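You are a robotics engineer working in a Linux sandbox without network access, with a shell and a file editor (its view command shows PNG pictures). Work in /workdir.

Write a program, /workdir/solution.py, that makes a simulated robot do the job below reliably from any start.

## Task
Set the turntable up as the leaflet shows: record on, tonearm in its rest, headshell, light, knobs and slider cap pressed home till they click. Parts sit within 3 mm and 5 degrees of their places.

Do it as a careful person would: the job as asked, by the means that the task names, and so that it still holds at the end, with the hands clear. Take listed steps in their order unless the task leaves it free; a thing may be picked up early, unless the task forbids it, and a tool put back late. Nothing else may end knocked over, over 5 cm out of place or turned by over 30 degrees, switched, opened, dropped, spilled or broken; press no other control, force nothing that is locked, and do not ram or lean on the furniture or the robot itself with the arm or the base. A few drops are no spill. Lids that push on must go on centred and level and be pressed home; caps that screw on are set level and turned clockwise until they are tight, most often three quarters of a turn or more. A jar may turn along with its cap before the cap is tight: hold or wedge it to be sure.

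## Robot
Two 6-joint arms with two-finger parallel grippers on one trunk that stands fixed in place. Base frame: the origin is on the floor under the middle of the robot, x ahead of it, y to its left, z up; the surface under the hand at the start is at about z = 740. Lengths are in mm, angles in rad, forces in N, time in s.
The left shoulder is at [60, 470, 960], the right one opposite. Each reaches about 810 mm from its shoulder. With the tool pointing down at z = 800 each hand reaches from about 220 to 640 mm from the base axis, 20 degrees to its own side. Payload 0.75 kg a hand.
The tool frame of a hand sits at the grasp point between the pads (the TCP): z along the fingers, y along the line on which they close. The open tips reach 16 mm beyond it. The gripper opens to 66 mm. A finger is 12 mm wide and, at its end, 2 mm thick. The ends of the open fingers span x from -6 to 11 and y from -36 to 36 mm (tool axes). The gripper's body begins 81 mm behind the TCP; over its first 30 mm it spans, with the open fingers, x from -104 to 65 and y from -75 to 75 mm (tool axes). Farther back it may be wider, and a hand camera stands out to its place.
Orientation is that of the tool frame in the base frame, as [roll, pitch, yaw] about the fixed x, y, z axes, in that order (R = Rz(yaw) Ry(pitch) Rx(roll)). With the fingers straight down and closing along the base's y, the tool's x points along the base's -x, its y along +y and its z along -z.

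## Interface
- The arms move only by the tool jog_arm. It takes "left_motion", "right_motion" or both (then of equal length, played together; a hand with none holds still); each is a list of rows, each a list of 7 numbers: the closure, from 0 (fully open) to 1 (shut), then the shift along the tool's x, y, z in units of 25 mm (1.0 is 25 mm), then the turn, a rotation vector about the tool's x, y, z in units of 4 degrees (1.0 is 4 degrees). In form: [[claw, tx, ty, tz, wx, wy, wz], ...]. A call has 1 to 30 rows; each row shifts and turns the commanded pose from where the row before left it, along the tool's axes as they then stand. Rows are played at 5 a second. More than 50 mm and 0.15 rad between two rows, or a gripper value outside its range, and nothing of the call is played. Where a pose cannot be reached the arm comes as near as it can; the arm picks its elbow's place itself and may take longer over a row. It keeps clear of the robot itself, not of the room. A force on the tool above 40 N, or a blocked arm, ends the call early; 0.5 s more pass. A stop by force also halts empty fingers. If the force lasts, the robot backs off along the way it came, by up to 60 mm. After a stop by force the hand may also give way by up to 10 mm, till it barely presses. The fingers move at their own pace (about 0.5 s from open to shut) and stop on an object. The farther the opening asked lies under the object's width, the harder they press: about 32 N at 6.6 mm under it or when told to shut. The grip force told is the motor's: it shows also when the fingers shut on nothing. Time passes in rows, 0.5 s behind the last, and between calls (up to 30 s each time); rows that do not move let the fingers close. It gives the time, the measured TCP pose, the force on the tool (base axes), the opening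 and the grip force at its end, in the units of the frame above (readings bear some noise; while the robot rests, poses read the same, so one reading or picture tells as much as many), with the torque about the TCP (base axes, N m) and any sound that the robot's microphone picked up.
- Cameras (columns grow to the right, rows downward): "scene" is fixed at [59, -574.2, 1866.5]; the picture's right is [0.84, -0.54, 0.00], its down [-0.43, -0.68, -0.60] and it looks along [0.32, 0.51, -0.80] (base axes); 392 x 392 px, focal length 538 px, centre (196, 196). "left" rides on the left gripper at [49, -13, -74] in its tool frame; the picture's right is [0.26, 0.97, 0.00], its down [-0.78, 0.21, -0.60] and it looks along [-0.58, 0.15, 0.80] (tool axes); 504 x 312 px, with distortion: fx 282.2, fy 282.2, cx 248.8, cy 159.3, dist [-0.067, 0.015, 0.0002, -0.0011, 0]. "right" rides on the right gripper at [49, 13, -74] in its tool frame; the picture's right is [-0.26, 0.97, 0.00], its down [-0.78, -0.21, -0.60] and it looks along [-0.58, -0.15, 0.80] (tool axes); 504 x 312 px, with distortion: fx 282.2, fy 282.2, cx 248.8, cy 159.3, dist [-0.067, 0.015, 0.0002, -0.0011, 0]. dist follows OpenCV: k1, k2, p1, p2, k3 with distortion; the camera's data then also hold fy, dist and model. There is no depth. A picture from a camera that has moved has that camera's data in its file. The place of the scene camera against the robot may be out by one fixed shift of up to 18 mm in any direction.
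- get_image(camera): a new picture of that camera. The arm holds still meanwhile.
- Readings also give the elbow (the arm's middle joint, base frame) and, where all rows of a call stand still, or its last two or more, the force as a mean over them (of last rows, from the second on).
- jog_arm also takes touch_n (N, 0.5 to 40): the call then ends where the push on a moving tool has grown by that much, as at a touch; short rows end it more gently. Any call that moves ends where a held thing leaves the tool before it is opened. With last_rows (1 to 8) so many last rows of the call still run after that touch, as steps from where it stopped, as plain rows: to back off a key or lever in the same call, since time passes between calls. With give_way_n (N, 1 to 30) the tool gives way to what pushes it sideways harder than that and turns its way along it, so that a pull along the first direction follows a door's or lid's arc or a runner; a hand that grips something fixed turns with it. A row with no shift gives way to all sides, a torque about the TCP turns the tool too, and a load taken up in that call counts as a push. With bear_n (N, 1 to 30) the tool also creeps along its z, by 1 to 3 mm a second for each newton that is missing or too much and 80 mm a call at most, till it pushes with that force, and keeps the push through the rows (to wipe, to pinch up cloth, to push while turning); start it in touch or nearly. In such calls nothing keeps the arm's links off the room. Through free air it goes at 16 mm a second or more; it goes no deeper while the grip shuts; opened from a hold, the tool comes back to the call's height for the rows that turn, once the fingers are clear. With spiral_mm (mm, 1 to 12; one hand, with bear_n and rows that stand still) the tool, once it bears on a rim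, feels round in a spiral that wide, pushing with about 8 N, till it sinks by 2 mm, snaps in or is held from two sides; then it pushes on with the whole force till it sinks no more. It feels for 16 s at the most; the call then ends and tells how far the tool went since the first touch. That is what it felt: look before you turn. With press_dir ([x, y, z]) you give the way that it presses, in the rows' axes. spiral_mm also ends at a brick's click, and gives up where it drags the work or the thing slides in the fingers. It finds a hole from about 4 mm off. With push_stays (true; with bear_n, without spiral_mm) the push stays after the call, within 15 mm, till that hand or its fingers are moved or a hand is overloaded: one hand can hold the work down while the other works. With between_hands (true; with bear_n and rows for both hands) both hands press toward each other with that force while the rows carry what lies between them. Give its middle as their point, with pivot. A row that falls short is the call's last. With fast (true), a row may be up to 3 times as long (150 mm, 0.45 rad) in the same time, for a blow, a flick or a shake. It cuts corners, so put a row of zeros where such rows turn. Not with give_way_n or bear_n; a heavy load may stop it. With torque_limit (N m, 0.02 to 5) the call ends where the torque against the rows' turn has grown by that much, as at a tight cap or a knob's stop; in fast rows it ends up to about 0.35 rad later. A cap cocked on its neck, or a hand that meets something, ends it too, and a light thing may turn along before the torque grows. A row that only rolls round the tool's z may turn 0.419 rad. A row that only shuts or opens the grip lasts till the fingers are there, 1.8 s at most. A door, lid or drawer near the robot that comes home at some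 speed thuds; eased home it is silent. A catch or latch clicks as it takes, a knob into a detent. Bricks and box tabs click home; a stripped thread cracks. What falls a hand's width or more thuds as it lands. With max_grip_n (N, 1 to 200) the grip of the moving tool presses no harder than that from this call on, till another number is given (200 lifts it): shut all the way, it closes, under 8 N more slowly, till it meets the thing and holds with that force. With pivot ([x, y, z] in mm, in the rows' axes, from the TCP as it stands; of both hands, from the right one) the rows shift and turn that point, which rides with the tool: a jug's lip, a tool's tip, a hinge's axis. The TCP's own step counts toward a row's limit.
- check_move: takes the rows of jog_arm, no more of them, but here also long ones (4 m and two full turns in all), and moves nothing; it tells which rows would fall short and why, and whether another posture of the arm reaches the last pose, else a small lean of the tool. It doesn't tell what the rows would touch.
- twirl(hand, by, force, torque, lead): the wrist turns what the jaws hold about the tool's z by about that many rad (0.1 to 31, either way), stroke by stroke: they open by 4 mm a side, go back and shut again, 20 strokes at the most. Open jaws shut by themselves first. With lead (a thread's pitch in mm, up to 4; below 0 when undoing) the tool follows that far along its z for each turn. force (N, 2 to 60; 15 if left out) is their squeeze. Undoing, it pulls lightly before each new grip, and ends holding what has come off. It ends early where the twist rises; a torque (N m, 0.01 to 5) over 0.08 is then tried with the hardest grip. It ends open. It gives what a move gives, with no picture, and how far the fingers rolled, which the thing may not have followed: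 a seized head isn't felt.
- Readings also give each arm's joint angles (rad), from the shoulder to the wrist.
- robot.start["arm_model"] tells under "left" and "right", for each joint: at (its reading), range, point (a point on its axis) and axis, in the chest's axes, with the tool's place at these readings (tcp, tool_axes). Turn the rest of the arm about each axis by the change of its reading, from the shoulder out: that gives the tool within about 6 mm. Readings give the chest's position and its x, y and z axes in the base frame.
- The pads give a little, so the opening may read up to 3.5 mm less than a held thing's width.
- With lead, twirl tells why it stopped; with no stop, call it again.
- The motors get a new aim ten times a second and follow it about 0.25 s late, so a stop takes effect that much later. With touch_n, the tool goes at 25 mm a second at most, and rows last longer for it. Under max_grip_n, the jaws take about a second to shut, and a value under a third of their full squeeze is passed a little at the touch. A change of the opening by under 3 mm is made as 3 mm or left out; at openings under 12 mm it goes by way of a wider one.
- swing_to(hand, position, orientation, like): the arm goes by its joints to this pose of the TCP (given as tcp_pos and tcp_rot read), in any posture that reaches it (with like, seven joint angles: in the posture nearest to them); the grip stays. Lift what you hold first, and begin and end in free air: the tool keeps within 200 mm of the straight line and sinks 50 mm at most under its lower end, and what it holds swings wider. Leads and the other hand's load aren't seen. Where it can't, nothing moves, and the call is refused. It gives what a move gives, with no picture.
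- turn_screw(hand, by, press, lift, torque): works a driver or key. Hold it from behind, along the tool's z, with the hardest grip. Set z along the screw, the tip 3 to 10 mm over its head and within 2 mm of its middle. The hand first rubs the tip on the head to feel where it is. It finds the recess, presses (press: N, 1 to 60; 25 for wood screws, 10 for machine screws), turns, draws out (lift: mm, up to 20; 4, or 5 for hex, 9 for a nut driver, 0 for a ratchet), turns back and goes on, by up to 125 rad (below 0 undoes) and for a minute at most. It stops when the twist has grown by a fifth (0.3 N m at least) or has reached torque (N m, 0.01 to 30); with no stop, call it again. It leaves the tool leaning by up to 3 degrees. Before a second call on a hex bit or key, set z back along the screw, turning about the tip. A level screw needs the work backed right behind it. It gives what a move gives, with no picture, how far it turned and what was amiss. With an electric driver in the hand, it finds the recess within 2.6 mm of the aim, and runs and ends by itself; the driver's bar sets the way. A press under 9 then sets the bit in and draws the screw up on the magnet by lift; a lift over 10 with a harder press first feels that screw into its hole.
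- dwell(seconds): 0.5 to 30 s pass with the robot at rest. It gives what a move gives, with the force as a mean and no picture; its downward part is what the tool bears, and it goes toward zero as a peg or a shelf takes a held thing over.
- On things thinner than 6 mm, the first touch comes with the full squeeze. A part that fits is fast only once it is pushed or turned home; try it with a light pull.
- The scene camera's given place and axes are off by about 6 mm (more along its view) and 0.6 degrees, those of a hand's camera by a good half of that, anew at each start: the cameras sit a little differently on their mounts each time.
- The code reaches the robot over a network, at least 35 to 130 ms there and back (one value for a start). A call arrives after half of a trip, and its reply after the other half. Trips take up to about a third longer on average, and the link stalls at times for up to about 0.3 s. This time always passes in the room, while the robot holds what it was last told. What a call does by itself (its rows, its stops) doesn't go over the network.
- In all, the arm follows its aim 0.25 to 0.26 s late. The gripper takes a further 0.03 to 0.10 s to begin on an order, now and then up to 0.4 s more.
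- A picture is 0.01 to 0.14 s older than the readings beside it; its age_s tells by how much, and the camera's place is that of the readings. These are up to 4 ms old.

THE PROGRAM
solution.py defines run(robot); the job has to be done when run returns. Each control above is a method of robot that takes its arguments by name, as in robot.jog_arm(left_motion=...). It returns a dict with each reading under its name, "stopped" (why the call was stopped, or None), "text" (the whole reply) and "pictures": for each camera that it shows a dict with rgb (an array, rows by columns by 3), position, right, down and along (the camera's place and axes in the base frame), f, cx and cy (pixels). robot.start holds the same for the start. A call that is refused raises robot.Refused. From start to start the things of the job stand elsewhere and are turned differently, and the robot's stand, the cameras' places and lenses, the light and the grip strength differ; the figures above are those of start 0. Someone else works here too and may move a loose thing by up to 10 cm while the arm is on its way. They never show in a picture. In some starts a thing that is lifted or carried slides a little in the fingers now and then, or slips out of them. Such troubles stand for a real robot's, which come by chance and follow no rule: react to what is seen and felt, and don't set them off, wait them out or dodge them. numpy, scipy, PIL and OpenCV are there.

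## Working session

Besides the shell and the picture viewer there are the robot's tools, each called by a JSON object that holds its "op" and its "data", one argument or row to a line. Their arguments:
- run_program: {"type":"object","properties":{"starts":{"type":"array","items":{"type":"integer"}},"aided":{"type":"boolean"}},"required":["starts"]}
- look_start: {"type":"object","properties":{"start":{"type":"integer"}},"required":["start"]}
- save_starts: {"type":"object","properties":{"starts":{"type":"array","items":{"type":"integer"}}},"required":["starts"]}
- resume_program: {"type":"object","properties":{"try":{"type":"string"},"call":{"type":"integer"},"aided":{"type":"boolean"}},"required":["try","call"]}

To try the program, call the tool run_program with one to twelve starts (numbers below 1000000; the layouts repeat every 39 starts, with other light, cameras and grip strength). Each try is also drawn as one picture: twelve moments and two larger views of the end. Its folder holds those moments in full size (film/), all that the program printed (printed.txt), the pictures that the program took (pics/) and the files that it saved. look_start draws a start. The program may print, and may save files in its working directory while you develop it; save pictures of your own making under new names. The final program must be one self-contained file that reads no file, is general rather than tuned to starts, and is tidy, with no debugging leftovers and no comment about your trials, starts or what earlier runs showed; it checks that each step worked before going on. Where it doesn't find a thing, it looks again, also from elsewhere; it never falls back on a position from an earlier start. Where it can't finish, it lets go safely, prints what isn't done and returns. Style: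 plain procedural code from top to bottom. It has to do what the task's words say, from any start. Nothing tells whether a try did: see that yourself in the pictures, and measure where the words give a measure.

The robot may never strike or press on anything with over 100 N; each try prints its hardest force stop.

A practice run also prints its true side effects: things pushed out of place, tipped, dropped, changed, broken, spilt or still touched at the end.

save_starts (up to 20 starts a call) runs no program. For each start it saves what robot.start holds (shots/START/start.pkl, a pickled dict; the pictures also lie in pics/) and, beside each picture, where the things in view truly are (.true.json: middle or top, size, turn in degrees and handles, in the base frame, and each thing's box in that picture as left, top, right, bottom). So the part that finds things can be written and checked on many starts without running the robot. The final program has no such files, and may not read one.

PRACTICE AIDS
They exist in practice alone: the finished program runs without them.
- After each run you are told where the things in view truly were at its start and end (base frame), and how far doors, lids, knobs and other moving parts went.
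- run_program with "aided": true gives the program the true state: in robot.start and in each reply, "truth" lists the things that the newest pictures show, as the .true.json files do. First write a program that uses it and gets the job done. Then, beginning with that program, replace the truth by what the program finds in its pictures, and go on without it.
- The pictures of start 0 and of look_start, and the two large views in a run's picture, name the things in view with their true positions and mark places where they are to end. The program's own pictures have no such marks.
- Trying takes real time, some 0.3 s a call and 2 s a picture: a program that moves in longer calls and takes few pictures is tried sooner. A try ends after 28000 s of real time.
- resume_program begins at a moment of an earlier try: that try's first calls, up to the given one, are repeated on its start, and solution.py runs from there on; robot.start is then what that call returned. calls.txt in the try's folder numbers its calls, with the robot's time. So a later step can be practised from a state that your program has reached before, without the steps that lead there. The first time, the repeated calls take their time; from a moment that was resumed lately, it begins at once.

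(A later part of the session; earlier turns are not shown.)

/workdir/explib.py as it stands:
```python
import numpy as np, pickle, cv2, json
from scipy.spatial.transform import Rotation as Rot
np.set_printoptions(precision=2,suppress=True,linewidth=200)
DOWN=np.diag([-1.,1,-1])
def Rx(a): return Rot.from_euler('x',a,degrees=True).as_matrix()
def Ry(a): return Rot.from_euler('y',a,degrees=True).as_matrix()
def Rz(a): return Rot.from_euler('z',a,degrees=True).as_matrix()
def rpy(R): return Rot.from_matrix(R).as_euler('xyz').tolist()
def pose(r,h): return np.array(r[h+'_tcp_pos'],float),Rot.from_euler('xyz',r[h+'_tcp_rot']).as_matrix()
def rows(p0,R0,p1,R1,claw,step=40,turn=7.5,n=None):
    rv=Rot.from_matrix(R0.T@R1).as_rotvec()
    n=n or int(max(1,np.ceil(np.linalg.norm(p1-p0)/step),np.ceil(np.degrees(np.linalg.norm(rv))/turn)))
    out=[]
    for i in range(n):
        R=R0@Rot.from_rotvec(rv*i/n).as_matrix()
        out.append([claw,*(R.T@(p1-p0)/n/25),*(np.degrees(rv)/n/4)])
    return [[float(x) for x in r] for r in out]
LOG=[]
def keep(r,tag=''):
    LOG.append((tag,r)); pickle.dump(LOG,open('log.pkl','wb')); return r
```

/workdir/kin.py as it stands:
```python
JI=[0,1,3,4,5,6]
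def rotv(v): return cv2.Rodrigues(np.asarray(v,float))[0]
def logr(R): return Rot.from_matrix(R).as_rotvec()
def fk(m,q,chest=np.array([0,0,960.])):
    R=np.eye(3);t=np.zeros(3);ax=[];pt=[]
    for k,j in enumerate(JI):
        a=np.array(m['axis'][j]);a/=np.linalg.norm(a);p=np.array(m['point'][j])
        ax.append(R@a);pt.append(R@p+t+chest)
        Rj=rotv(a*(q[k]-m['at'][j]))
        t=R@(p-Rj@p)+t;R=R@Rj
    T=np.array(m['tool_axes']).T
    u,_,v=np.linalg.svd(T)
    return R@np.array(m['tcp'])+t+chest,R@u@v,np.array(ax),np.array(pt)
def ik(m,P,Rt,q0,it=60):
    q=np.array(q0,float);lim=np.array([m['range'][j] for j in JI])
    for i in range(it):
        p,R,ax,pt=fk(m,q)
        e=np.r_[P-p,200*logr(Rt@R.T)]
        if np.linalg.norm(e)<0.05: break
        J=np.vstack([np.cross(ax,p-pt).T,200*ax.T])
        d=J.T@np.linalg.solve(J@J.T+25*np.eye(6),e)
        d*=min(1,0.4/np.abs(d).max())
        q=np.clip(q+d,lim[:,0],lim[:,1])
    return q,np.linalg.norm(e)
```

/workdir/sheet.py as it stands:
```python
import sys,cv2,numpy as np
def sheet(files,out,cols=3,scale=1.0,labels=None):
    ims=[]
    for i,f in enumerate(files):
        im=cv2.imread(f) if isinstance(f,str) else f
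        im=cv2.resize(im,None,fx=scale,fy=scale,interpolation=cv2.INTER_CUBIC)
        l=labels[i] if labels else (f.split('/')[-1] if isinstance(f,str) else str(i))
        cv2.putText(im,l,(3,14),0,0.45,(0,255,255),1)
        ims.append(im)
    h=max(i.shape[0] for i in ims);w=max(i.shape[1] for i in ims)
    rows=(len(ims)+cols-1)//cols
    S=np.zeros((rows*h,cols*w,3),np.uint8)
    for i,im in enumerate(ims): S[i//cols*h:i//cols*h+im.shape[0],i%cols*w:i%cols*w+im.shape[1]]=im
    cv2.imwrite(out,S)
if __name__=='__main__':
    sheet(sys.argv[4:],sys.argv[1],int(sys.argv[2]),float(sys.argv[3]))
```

View /workdir/v/a.png

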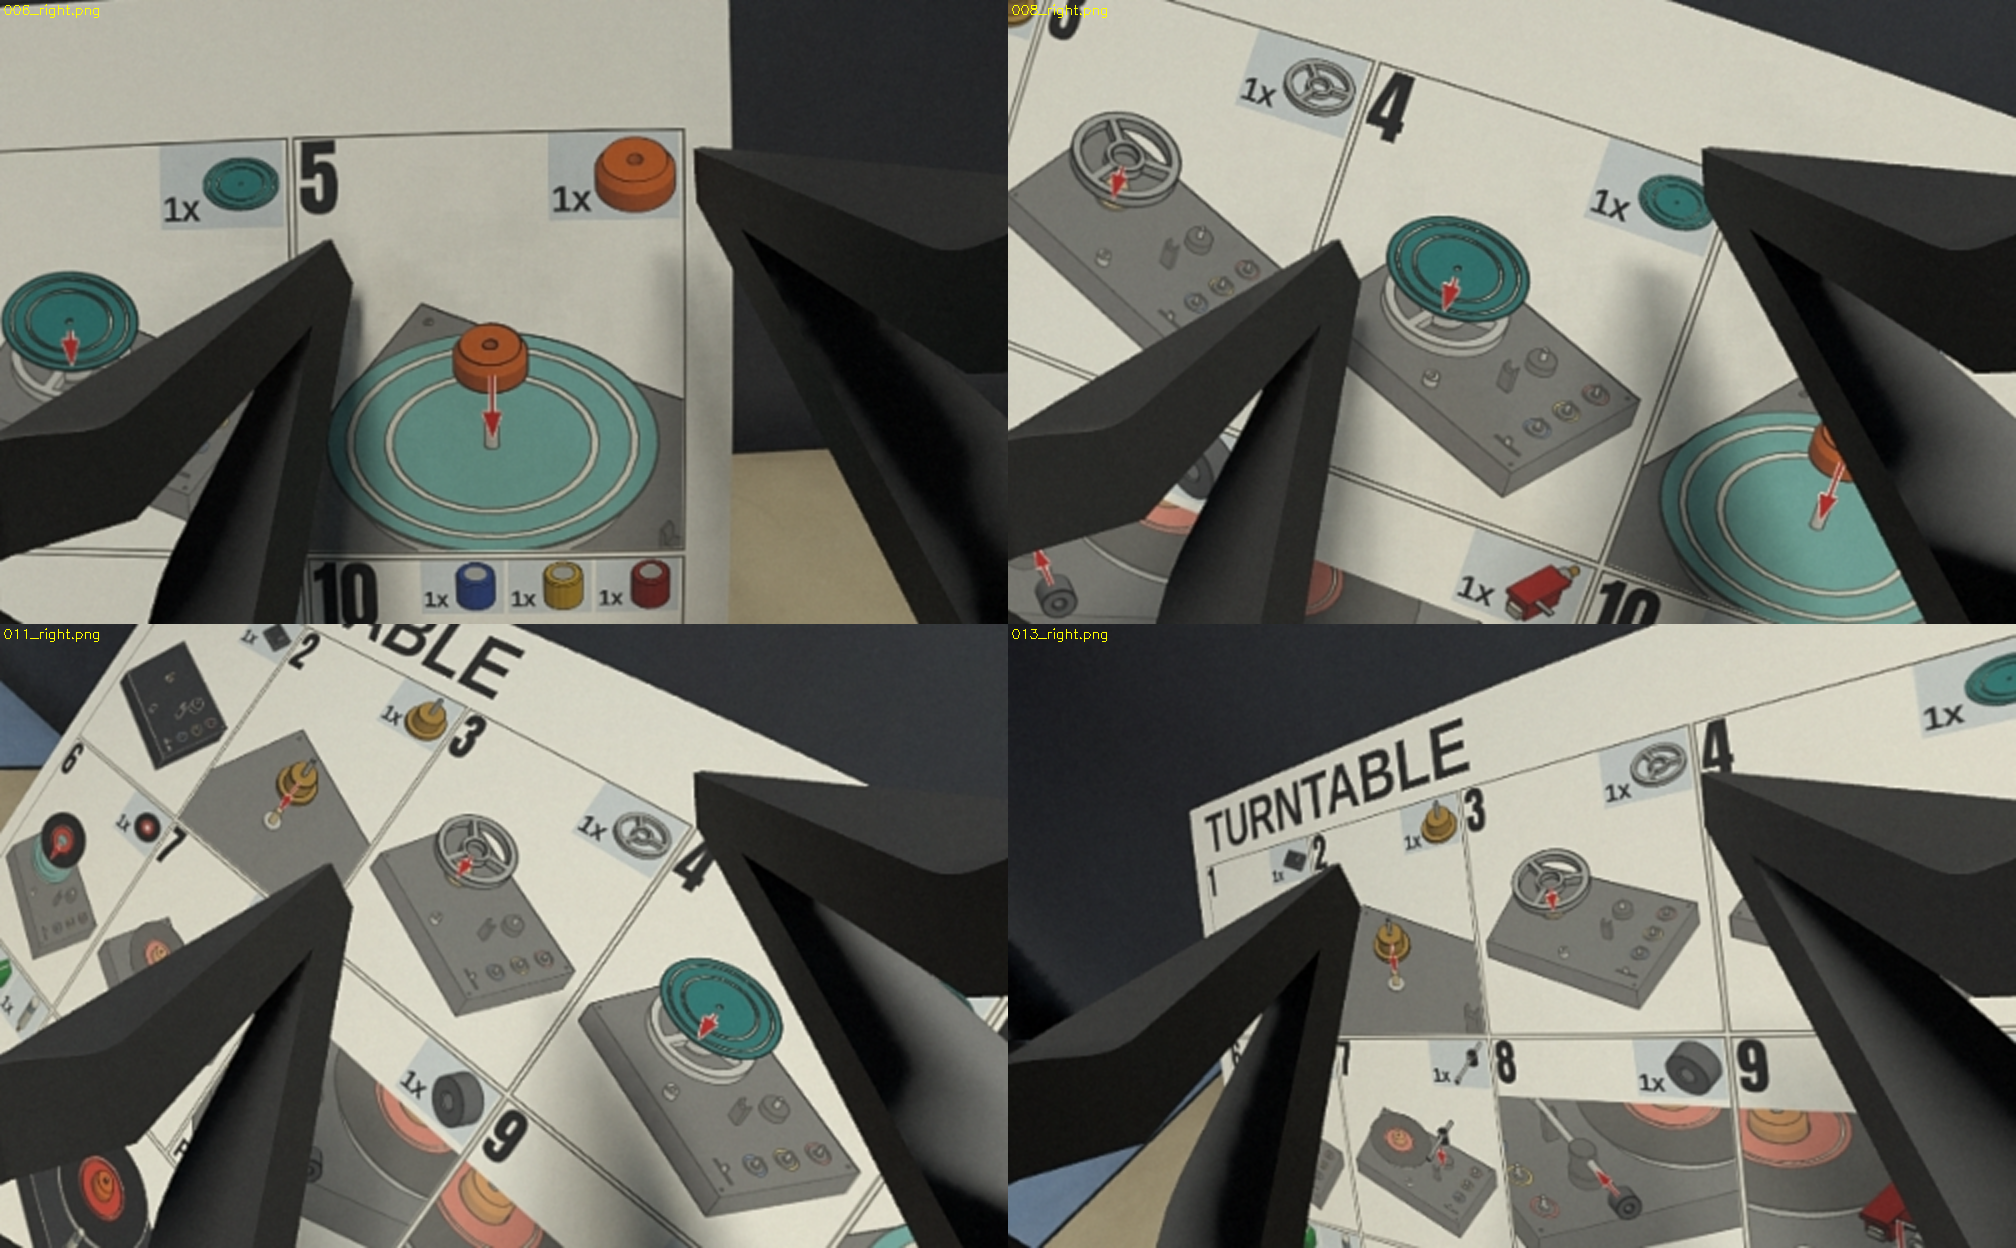

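View /workdir/v/b.png

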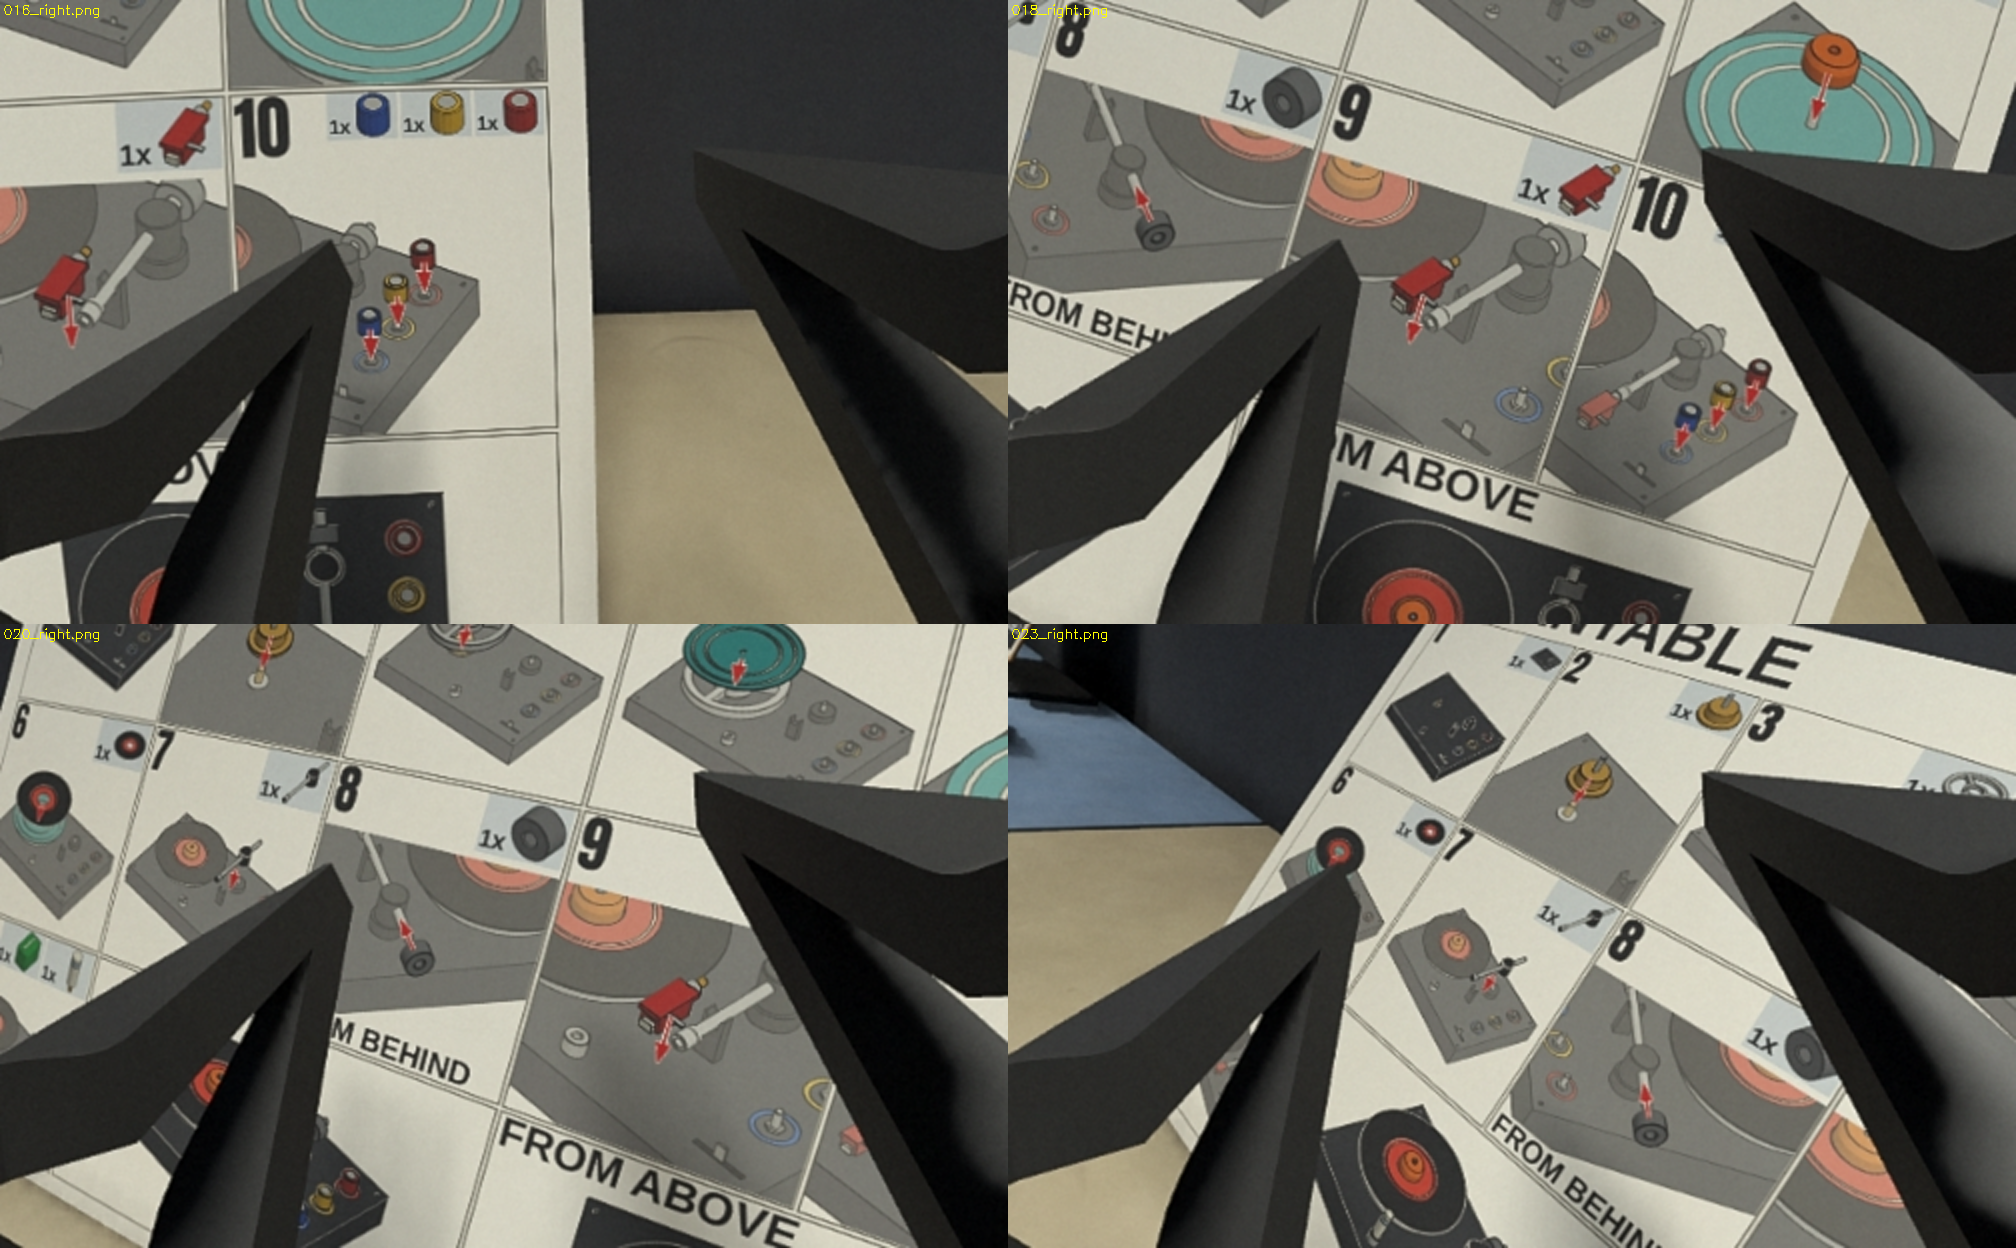

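View /workdir/v/c.png

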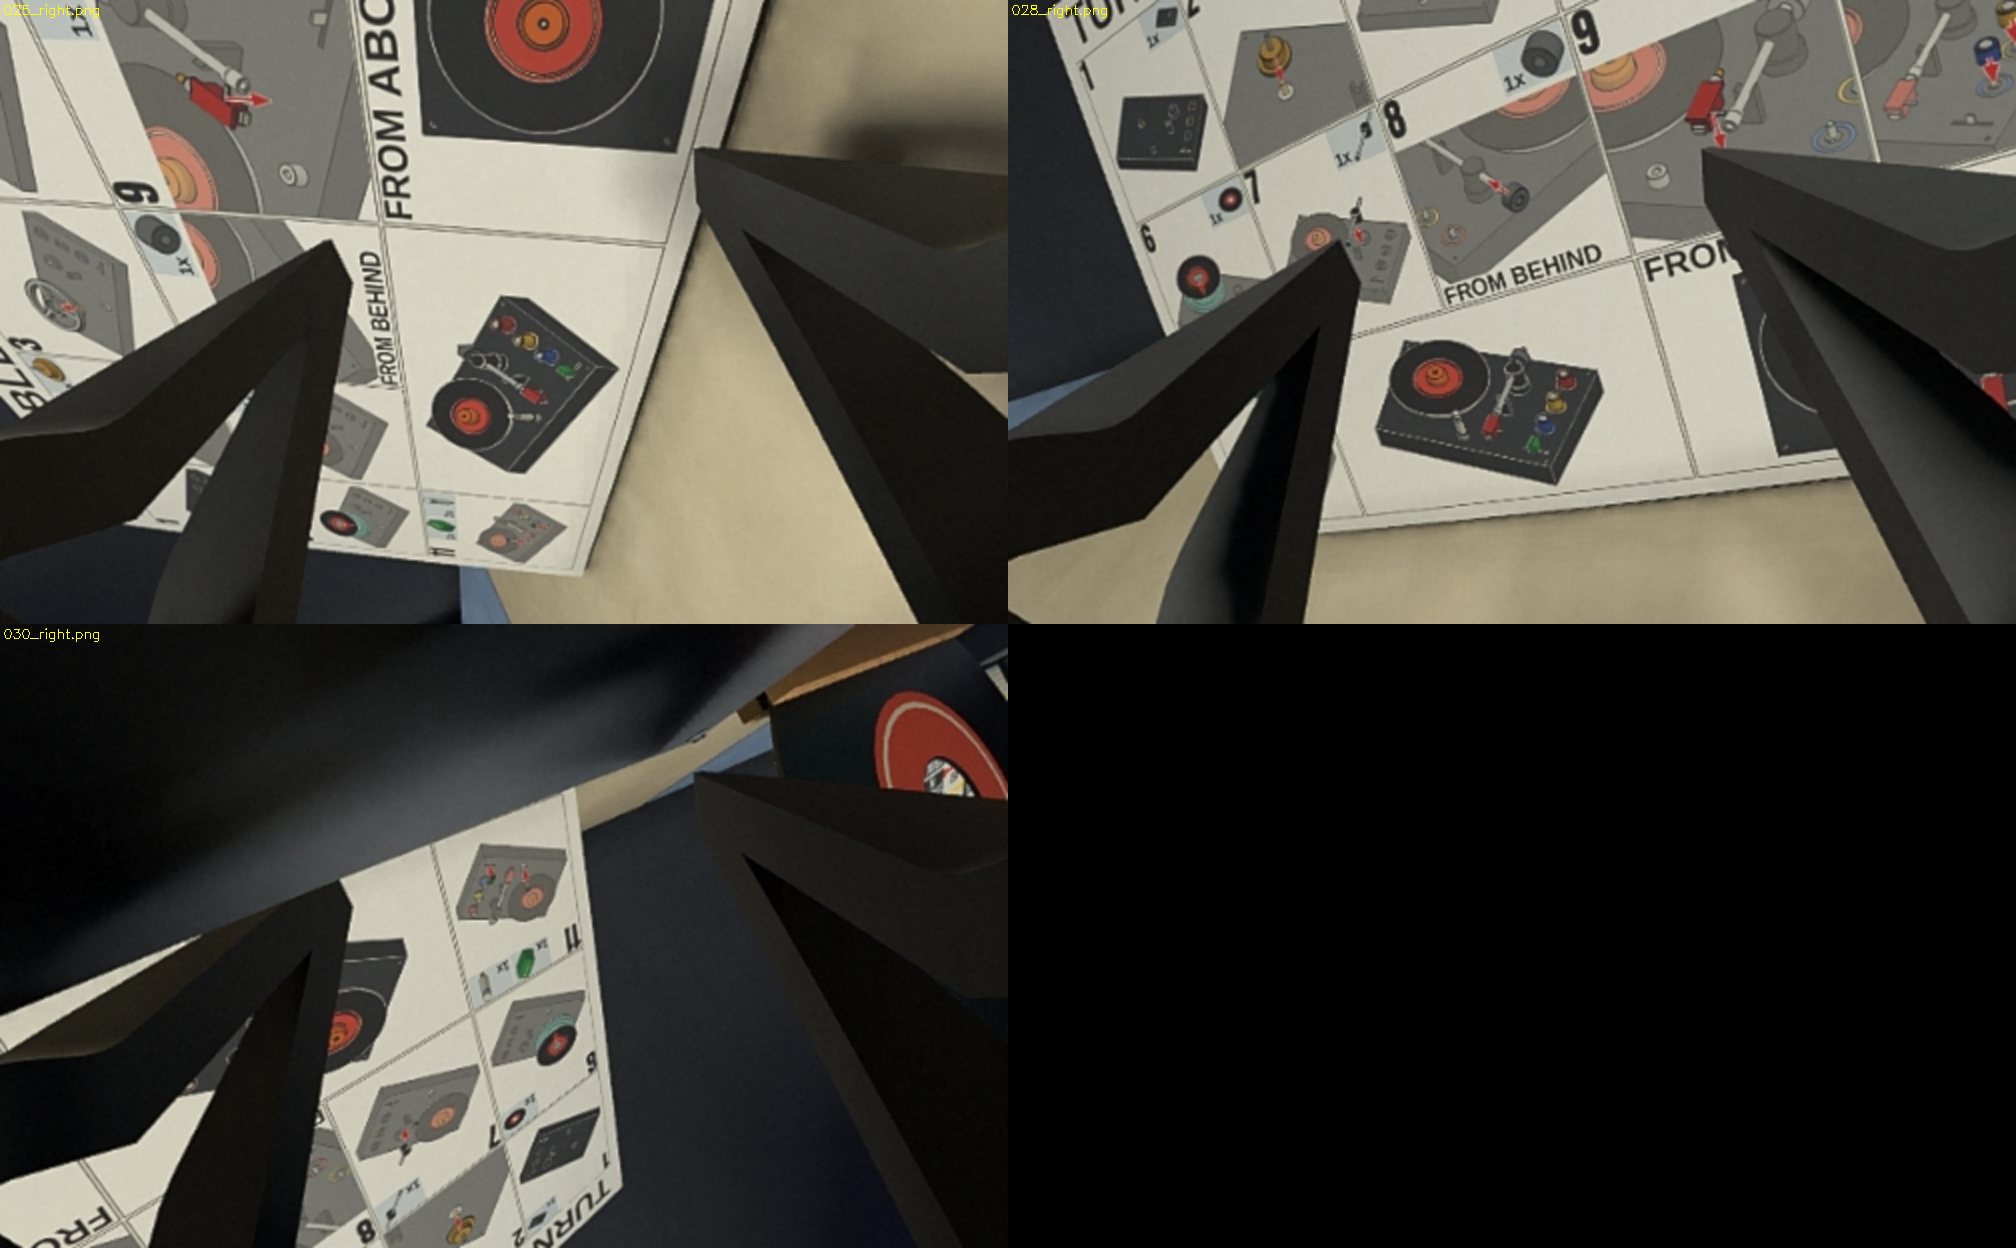

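```bash
cd /workdir; cat > arm0.py <<'E'
class X: pass
S=X()
def camtool(r,h):
    c=r['pictures'][h];P,RR=pose(r,h)
    M=RR.T@np.c_[c['right'],c['down'],c['along']];u,_,v=np.linalg.svd(M)
    return RR.T@(c['position']-P),u@v
def init(robot):
    S.rb=robot;S.r=robot.start;S.M=S.r['arm_model'];S.CT={h:camtool(S.r,h) for h in ('left','right')}
    S.cmd={};S.claw={'left':0,'right':0};S.T={t['name']:t for t in S.r.get('truth',[])};S.qc={}
    LOG.append(('start',S.r))
def TR(az,th,roll=0): return Rz(az)@Ry(-th)@DOWN@Rx(roll)
def qnow(h): return np.array(S.r[h+'_joint angles'])[JI]
def solve(h,P,R):
    sg=1 if h=='right' else -1
    w=P-200*R[:,2]; q1=sg*np.arctan2(w[1]+sg*470,w[0]-60)
    best=None
    for q6 in (0,-2.4,2.4):
        q,e=ik(S.M[h],P,R,[q1,0.3,1.2,0,1.2,q6])
        if e<0.5 and abs(q[3])<1.8: return q
def swing(h,P,R):
    P=np.array(P,float);q=solve(h,P,R)
    if q is None: return False
    try: S.r=S.rb.swing_to(hand=h,position=P.tolist(),orientation=rpy(R),like=np.insert(q,2,0).tolist())
    except S.rb.Refused as e: print('ref',e); return False
    S.cmd[h]=(P,R);S.qc[h]=q
    if S.r['stopped']: print(S.r['stopped']);S.cmd[h]=pose(S.r,h)
    LOG.append(('move',dict(h=h,qc=q,q=qnow(h),f=S.r[h+'_ft_force'],t=S.r['clock'],kind='swing')))
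    return True
def jog(h,P,R,step=30,n=None,pad=0,**k):
    rs=rows(*S.cmd[h],P,R,S.claw[h],step,6,n)+[[S.claw[h],0,0,0,0,0,0]]*pad
    S.r=S.rb.jog_arm(**{h+'_motion':rs},**k);S.cmd[h]=(np.array(P,float),R)
    if S.r['stopped']: print(S.r['stopped']);S.cmd[h]=pose(S.r,h)
    S.qc[h],_=ik(S.M[h],*S.cmd[h],S.qc[h])
    LOG.append(('move',dict(h=h,qc=S.qc[h],q=qnow(h),f=S.r[h+'_ft_force'],t=S.r['clock'],kind='jog')))
def fix(h,P,R,**k):
    p,r=pose(S.r,h);c,C=S.cmd[h]
    jog(h,c+P-p,R@r.T@C,**k)
def grip(h,c,**k):
    S.claw[h]=c;S.r=S.rb.jog_arm(**{h+'_motion':[[c,0,0,0,0,0,0]]*2},**k)
def pic(c,tag=''):
    r=S.rb.get_image(camera=c)
    for t in r.get('truth',[]): S.T[t['name']]=t
    LOG.append(('pic',dict(cam=c,tag=tag,pic=r['pictures'][c],truth=r.get('truth'),r={k:v for k,v in S.r.items() if k not in('pictures','truth','arm_model')})))
    return r['pictures'][c]
def save(): pickle.dump(LOG,open('log.pkl','wb'))
def view(h,tgt,az,th,d,tag='',zs=960):
    R=TR(az,th);Rc=R@S.CT[h][1]
    P=np.array(tgt)-d*(Rc@Rx(8))[:,2]-R@S.CT[h][0]
    Pu=np.r_[P[:2],max(P[2],zs)]
    if solve(h,P,R) is None or solve(h,Pu,R) is None: print('no',tag,az,th); return
    p,r=S.cmd[h]
    if p[2]<zs: jog(h,np.r_[p[:2],zs],r)
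    if not swing(h,Pu,R): return
    fix(h,P,R); pic(h,f'{tag} {az} {th}')
E
cat > e1.py <<'E'
def run(robot):
    init(robot)
    swing('left',[300,450,1050],DOWN);swing('right',[300,-350,1050],DOWN)
    pic('scene');pic('left');pic('right')
    T=S.T
    c=lambda n:np.array(T[n]['centre'])
    h='right'
    ta=c('tonearm')
    for n,p,vs in [('arm front',ta+[-65,0,3],[(0,25),(90,20),(180,-36)]),('arm hub',ta+[35,0,0],[(90,20),(180,-36)]),
        ('cw',c('counterweight'),[(0,25),(90,20),(180,-36)]),('head',c('headshell'),[(20,25),(110,25),(200,20),(-70,20),(200,-36)]),
        ('slider',c('slider cap'),[(0,25),(90,20),(-90,5),(180,-36)]),('knob',c('red knob'),[(0,25),(180,-36)]),('light',c('target light'),[(220,-36)]),('adapter',c('single adapter'),[(70,25)])]:
        for az,th in vs: view(h,p,az,th,135,n)
    jog(h,S.cmd[h][0]+[0,0,150],S.cmd[h][1]);swing('right',[300,-350,1050],DOWN)
    h='left'
    for n,p,vs in [('hub',c('spindle hub'),[(-60,25),(120,-36)]),('platter',c('platter'),[(-60,25),(120,-36)])]:
        for az,th in vs: view(h,p,az,th,150 if n=='hub' else 190,n)
    save()
E
cat explib.py kin.py arm0.py e1.py > solution.py
```

```text
(no output)
```

{"op": "run_program", "data": {
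  "starts": [27],
  "aided": true
}}

```text
start 27: the program ran to its end; ended at 139 s after 93 calls; force stops 0; side effects: none; picture: runs/007_start27/film.png
truly, at the start (base frame, mm): turntable base middle [405.0, -25.0, 780.0], turned -88.0 degrees; spindle hub middle [245.0, 94.0, 761.0], turned 88.0 degrees; platter middle [314.0, 288.0, 747.0], turned 84.0 degrees; slipmat middle [449.0, 256.0, 832.0], turned -85.0 degrees; single adapter middle [229.0, -46.0, 748.0], turned 59.0 degrees; vinyl record middle [507.0, 260.0, 835.0], turned -85.0 degrees; tonearm middle [430.0, -248.0, 753.0], turned -93.0 degrees; counterweight middle [445.0, -337.0, 770.0], turned -105.0 degrees; headshell middle [232.0, -221.0, 749.0], turned -72.0 degrees; target light middle [562.0, -57.0, 747.0], turned -153.0 degrees; red knob middle [316.0, -385.0, 749.0], turned 139.0 degrees; yellow knob middle [215.0, -147.0, 749.0], turned -6.0 degrees; blue knob middle [376.0, -340.0, 749.0], turned 156.0 degrees; slider cap middle [569.0, -286.0, 747.0], turned -164.0 degrees; parts block middle [469.0, -343.0, 750.0], turned -105.0 degrees; record rack middle [478.0, 258.0, 760.0], turned -85.0 degrees
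truly, at the end (base frame, mm): turntable base middle [405.0, -25.0, 780.0], turned -88.0 degrees; spindle hub middle [245.0, 94.0, 761.0], turned 88.0 degrees; platter middle [314.0, 288.0, 747.0], turned 84.0 degrees; slipmat middle [449.0, 256.0, 832.0], turned -85.0 degrees; single adapter middle [229.0, -46.0, 748.0], turned 59.0 degrees; vinyl record middle [507.0, 260.0, 835.0], turned -85.0 degrees; tonearm middle [430.0, -248.0, 753.0], turned -93.0 degrees; counterweight middle [445.0, -337.0, 770.0], turned -105.0 degrees; headshell middle [232.0, -221.0, 749.0], turned -72.0 degrees; target light middle [562.0, -57.0, 747.0], turned -153.0 degrees; red knob middle [316.0, -385.0, 749.0], turned 139.0 degrees; yellow knob middle [215.0, -147.0, 749.0], turned -6.0 degrees; blue knob middle [376.0, -340.0, 749.0], turned 156.0 degrees; slider cap middle [651.0, -328.0, 747.0], turned 144.0 degrees; record rack middle [478.0, 258.0, 760.0], turned -85.0 degrees; parts block middle [469.0, -343.0, 750.0], turned -105.0 degrees
no knob 0 25
no knob 180 -36
no light 220 -36
```

```bash
cd /workdir; cat > show.py <<'E'
import sys,pickle,glob,cv2,numpy as np
from sheet import sheet
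def last(): return sorted(glob.glob('runs/*'),key=lambda s:int(s.split('/')[1].split('_')[0]))[-1]
def load(run=None):
    d=glob.glob(f'runs/{int(run):03d}_*')[0] if run else last()
    return pickle.load(open(d+'/log.pkl','rb'))
def pics(L): return [d for t,d in L if t=='pic']
def show(P,out,cols=3,scale=1.3,crop=None):
    ims=[p['pic']['rgb'][:,:,::-1].copy() for p in P]
    if crop: ims=[i[crop[1]:crop[3],crop[0]:crop[2]] for i in ims]
    sheet(ims,out,cols,scale,[p['tag'] for p in P])
E
python3 -c "
from show import *
P=pics(load())[3:];print(len(P))
show(P[:12],'v/a.png',4,2.2,(140,30,360,230));show(P[12:],'v/b.png',4,2.2,(140,30,360,230))"
```

```text
22
```

View /workdir/v/a.png

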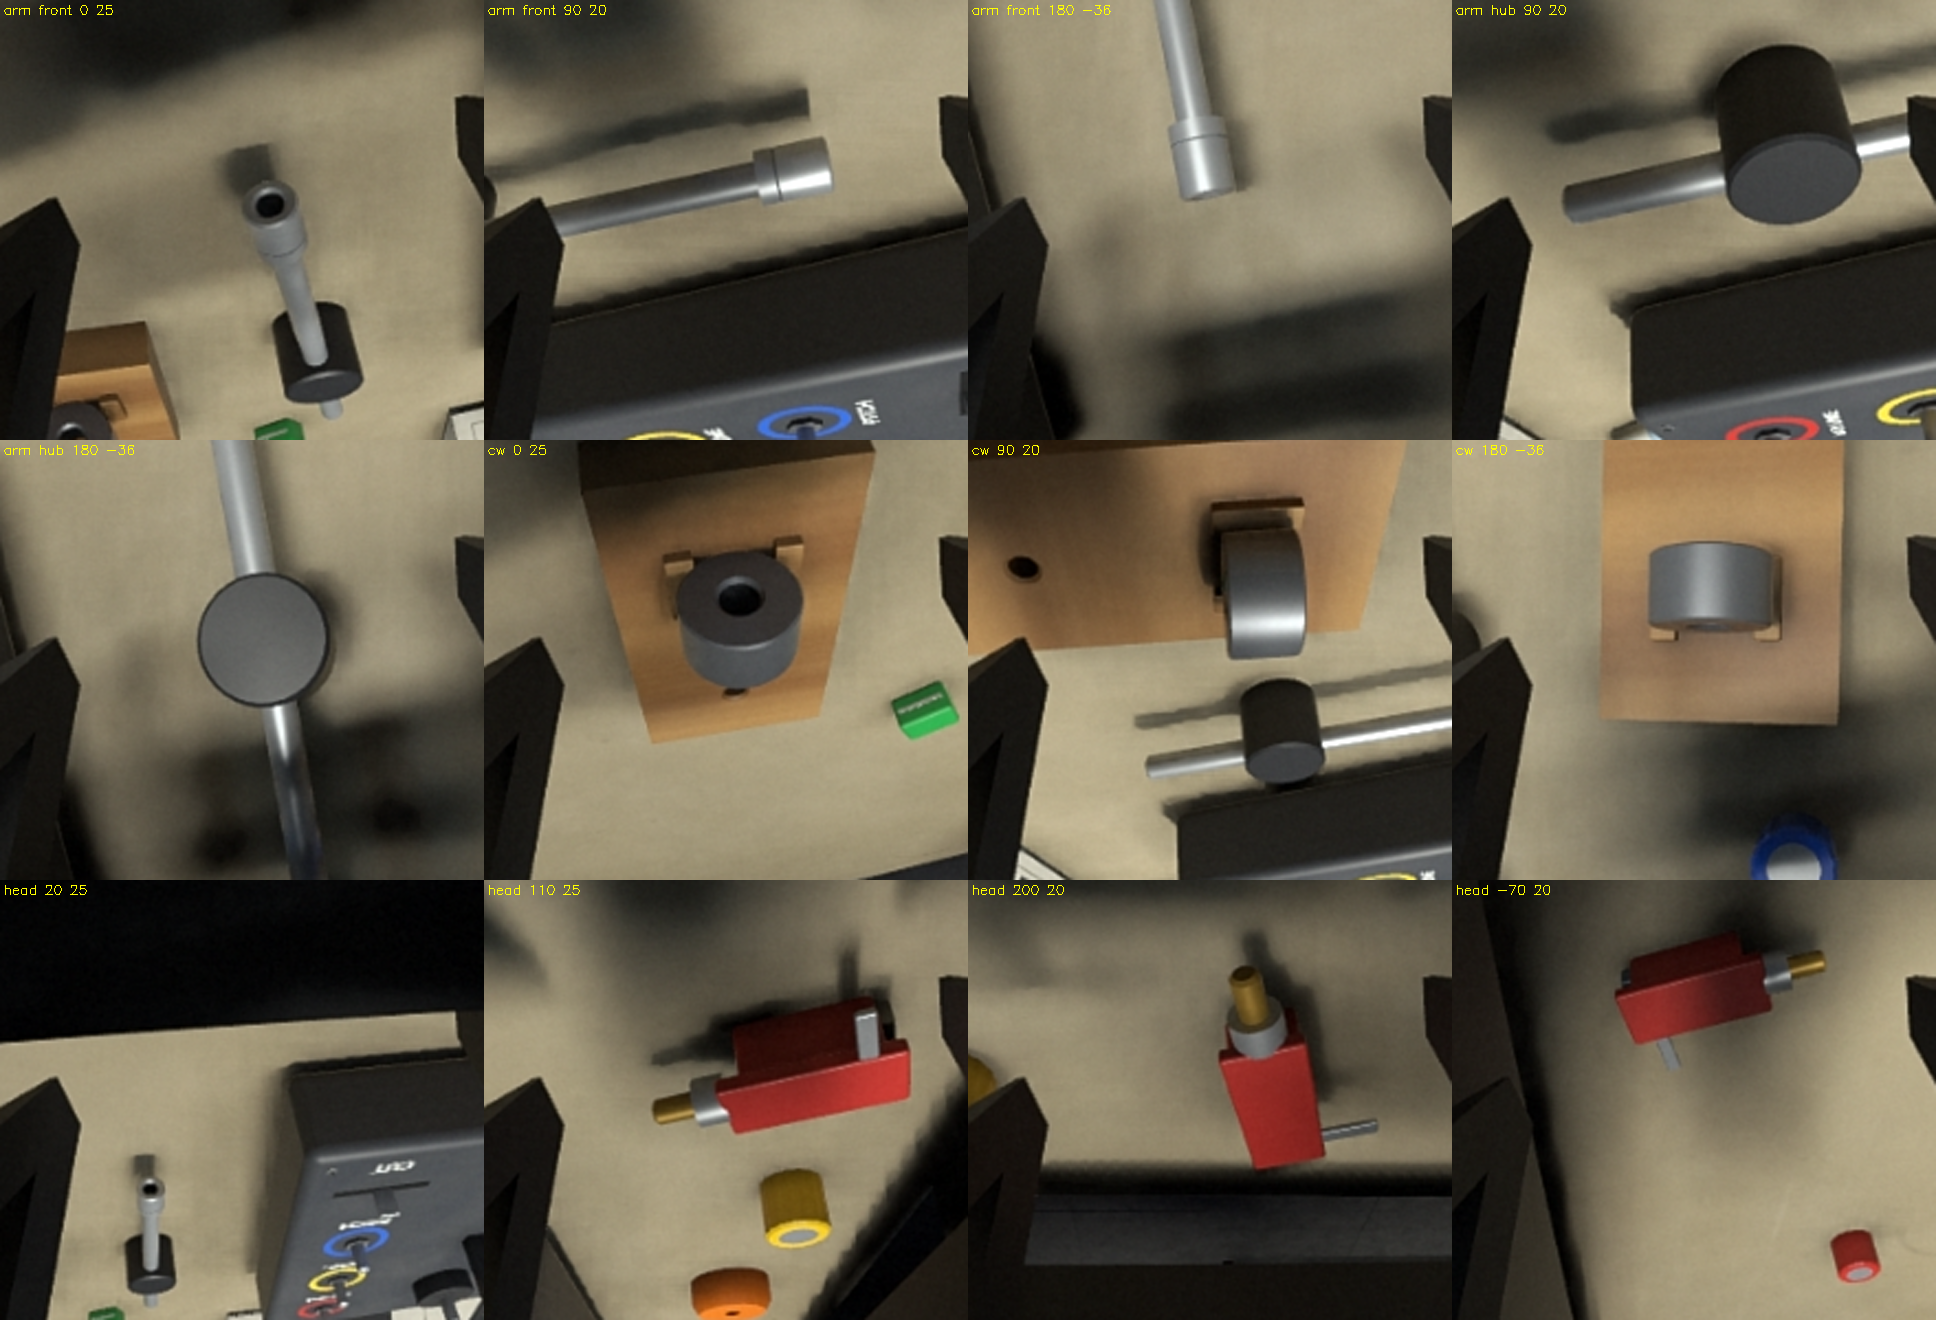

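View /workdir/v/b.png

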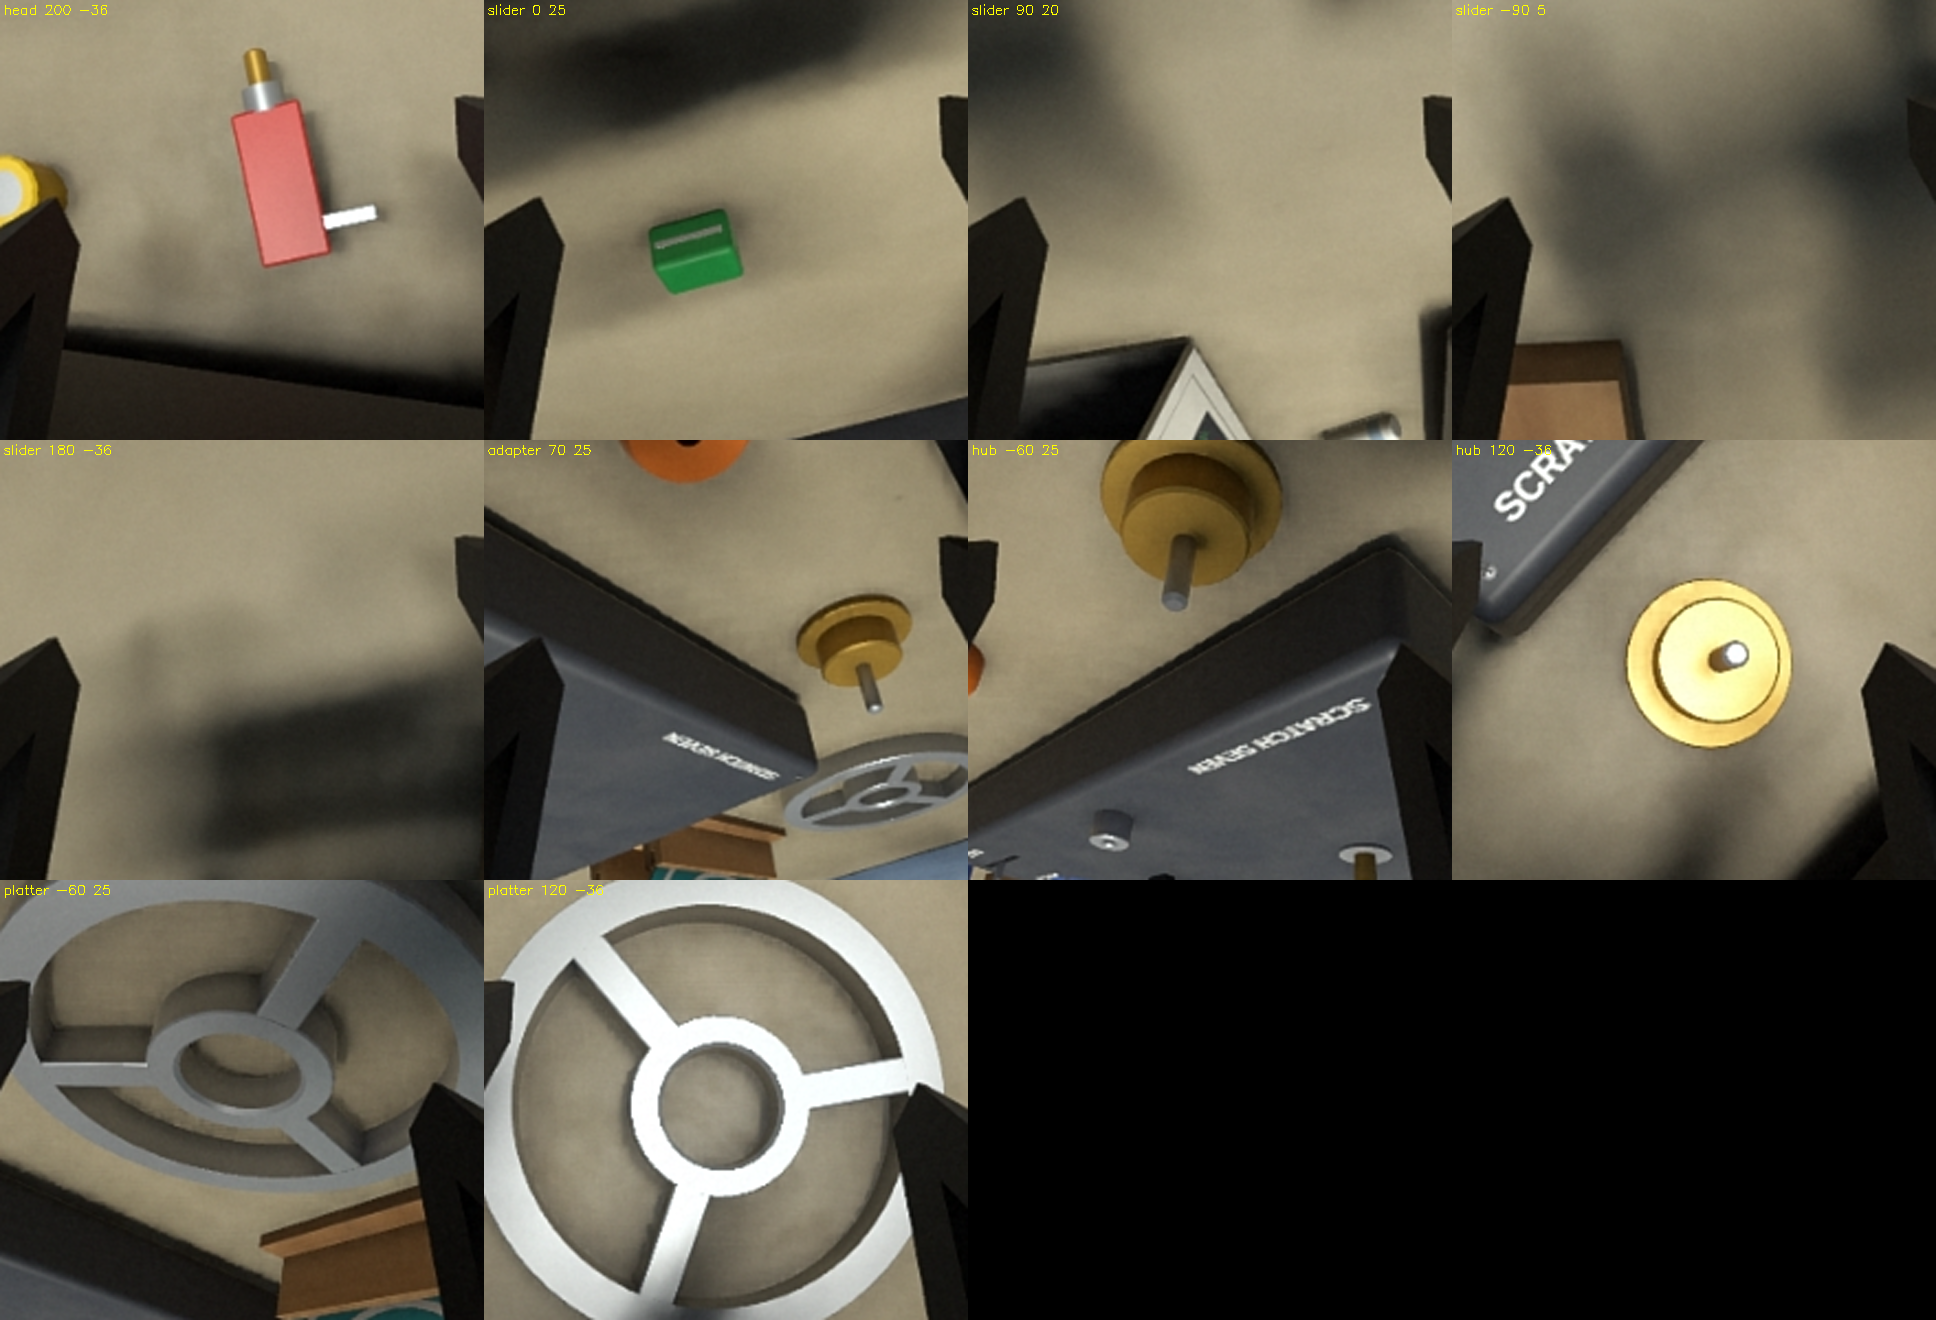

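```bash
cd /workdir; cat > e1.py <<'E'
def run(robot):
    init(robot)
    swing('left',[300,450,1050],DOWN);swing('right',[300,-350,1050],DOWN)
    pic('scene');pic('left');pic('right')
    T=S.T
    c=lambda n:np.array(T[n]['centre'])
    B=lambda x,y,z:np.r_[c('turntable base')[:2],0]+Rz(T['turntable base']['yaw'])@np.array([x,y,z])
    h='right'
    for n,p,vs in [('pivot',B(70,55,800),[(0,15),(70,25),(220,-36)]),('rest',B(70,0,800),[(0,15),(70,25),(220,-36)]),
        ('knobs',B(130,20,785),[(0,15),(70,25),(220,-36)]),('slider',B(130,-75,785),[(0,15),(70,25),(220,-36)]),('socket',B(0,-85,785),[(50,25),(230,-36)]),('post',B(-65,15,785),[(50,30),(230,-36)])]:
        for az,th in vs: view(h,p,az,th,130,n)
    rng=np.random.default_rng(1)
    for h,sg in (('right',1),('left',-1)):
        n=0
        while n<26:
            tgt=B(sg*rng.uniform(-20,90),rng.uniform(-60,40),780)
            az=sg*rng.uniform(-20,120);th=rng.uniform(-10,30)
            if n%2: az+=180;th=rng.uniform(-50,0)
            d=rng.uniform(200,330)
            k=len(LOG);view(h,tgt,az,th,d,'cal');n+=len(LOG)>k
        jog(h,S.cmd[h][0]+[0,0,50],S.cmd[h][1]);swing(h,[300,-sg*400,1050],DOWN)
    swing('left',[330,150,950],TR(0,0))
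    for az in (0,90):
        swing('left',[330,150,950],TR(az,0))
        for th in (40,):
            view('right',[330,150,1040],80,th+10,330,'grip',zs=900)
    swing('left',[330,150,950],TR(-90,0));pic('right','grip')
    swing('left',[330,150,950],TR(-170,0));pic('right','grip')
    save()
E
cat explib.py kin.py arm0.py e1.py > solution.py
```

```text
(no output)
```

{"op": "run_program", "data": {
  "starts": [34],
  "aided": true
}}

```text
start 34: the program ran to its end; ended at 323 s after 275 calls; force stops 0; side effects: none; picture: runs/008_start34/film.png
truly, at the start (base frame, mm): turntable base middle [409.0, 17.0, 780.0], turned -96.0 degrees; spindle hub middle [217.0, 132.0, 761.0], turned -94.0 degrees; platter middle [287.0, 290.0, 747.0], turned -83.0 degrees; slipmat middle [503.0, 296.0, 832.0], turned -94.0 degrees; single adapter middle [203.0, -48.0, 748.0], turned -88.0 degrees; vinyl record middle [561.0, 292.0, 835.0], turned -94.0 degrees; tonearm middle [429.0, -189.0, 753.0], turned -94.0 degrees; counterweight middle [371.0, -258.0, 770.0], turned -91.0 degrees; headshell middle [271.0, -198.0, 749.0], turned -97.0 degrees; target light middle [378.0, -329.0, 747.0], turned 121.0 degrees; yellow knob middle [252.0, -258.0, 749.0], turned 51.0 degrees; blue knob middle [238.0, 51.0, 749.0], turned 85.0 degrees; slider cap middle [565.0, -265.0, 747.0], turned -84.0 degrees; record rack middle [533.0, 294.0, 760.0], turned -94.0 degrees; parts block middle [396.0, -257.0, 750.0], turned -91.0 degrees; leaflet middle [712.0, -54.0, 873.0], turned -97.0 degrees
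truly, at the end (base frame, mm): turntable base middle [409.0, 17.0, 780.0], turned -96.0 degrees; spindle hub middle [217.0, 132.0, 761.0], turned -94.0 degrees; platter middle [287.0, 290.0, 747.0], turned -83.0 degrees; slipmat middle [503.0, 296.0, 832.0], turned -94.0 degrees; single adapter middle [203.0, -48.0, 748.0], turned -88.0 degrees; vinyl record middle [561.0, 292.0, 835.0], turned -94.0 degrees; tonearm middle [429.0, -189.0, 753.0], turned -94.0 degrees; counterweight middle [371.0, -258.0, 770.0], turned -91.0 degrees; headshell middle [271.0, -198.0, 749.0], turned -97.0 degrees; target light middle [378.0, -329.0, 747.0], turned 121.0 degrees; red knob middle [209.0, -119.0, 749.0], turned 122.0 degrees; yellow knob middle [252.0, -258.0, 749.0], turned 51.0 degrees; blue knob middle [238.0, 51.0, 749.0], turned 85.0 degrees; slider cap middle [565.0, -265.0, 747.0], turned -84.0 degrees; record rack middle [533.0, 294.0, 760.0], turned -94.0 degrees; parts block middle [396.0, -257.0, 750.0], turned -91.0 degrees
no cal 188.48373369466094 -12.481766368497368
no cal 294.6320071129302 -22.93865722262829
no cal 232.24960197670302 -18.825512223124978
no cal 265.4242290783049 -9.01866404403615
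no cal 163.42869484907084 -4.045569018308875
no cal 3.0310173063741814 5.005879859865674
no cal 223.83005482612484 -8.01576981955288
no cal 9.796339347646807 -4.69214809812851
no cal 19.615399335627018 4.633741167220684
no cal 162.5931781698235 -8.775892802403149
```

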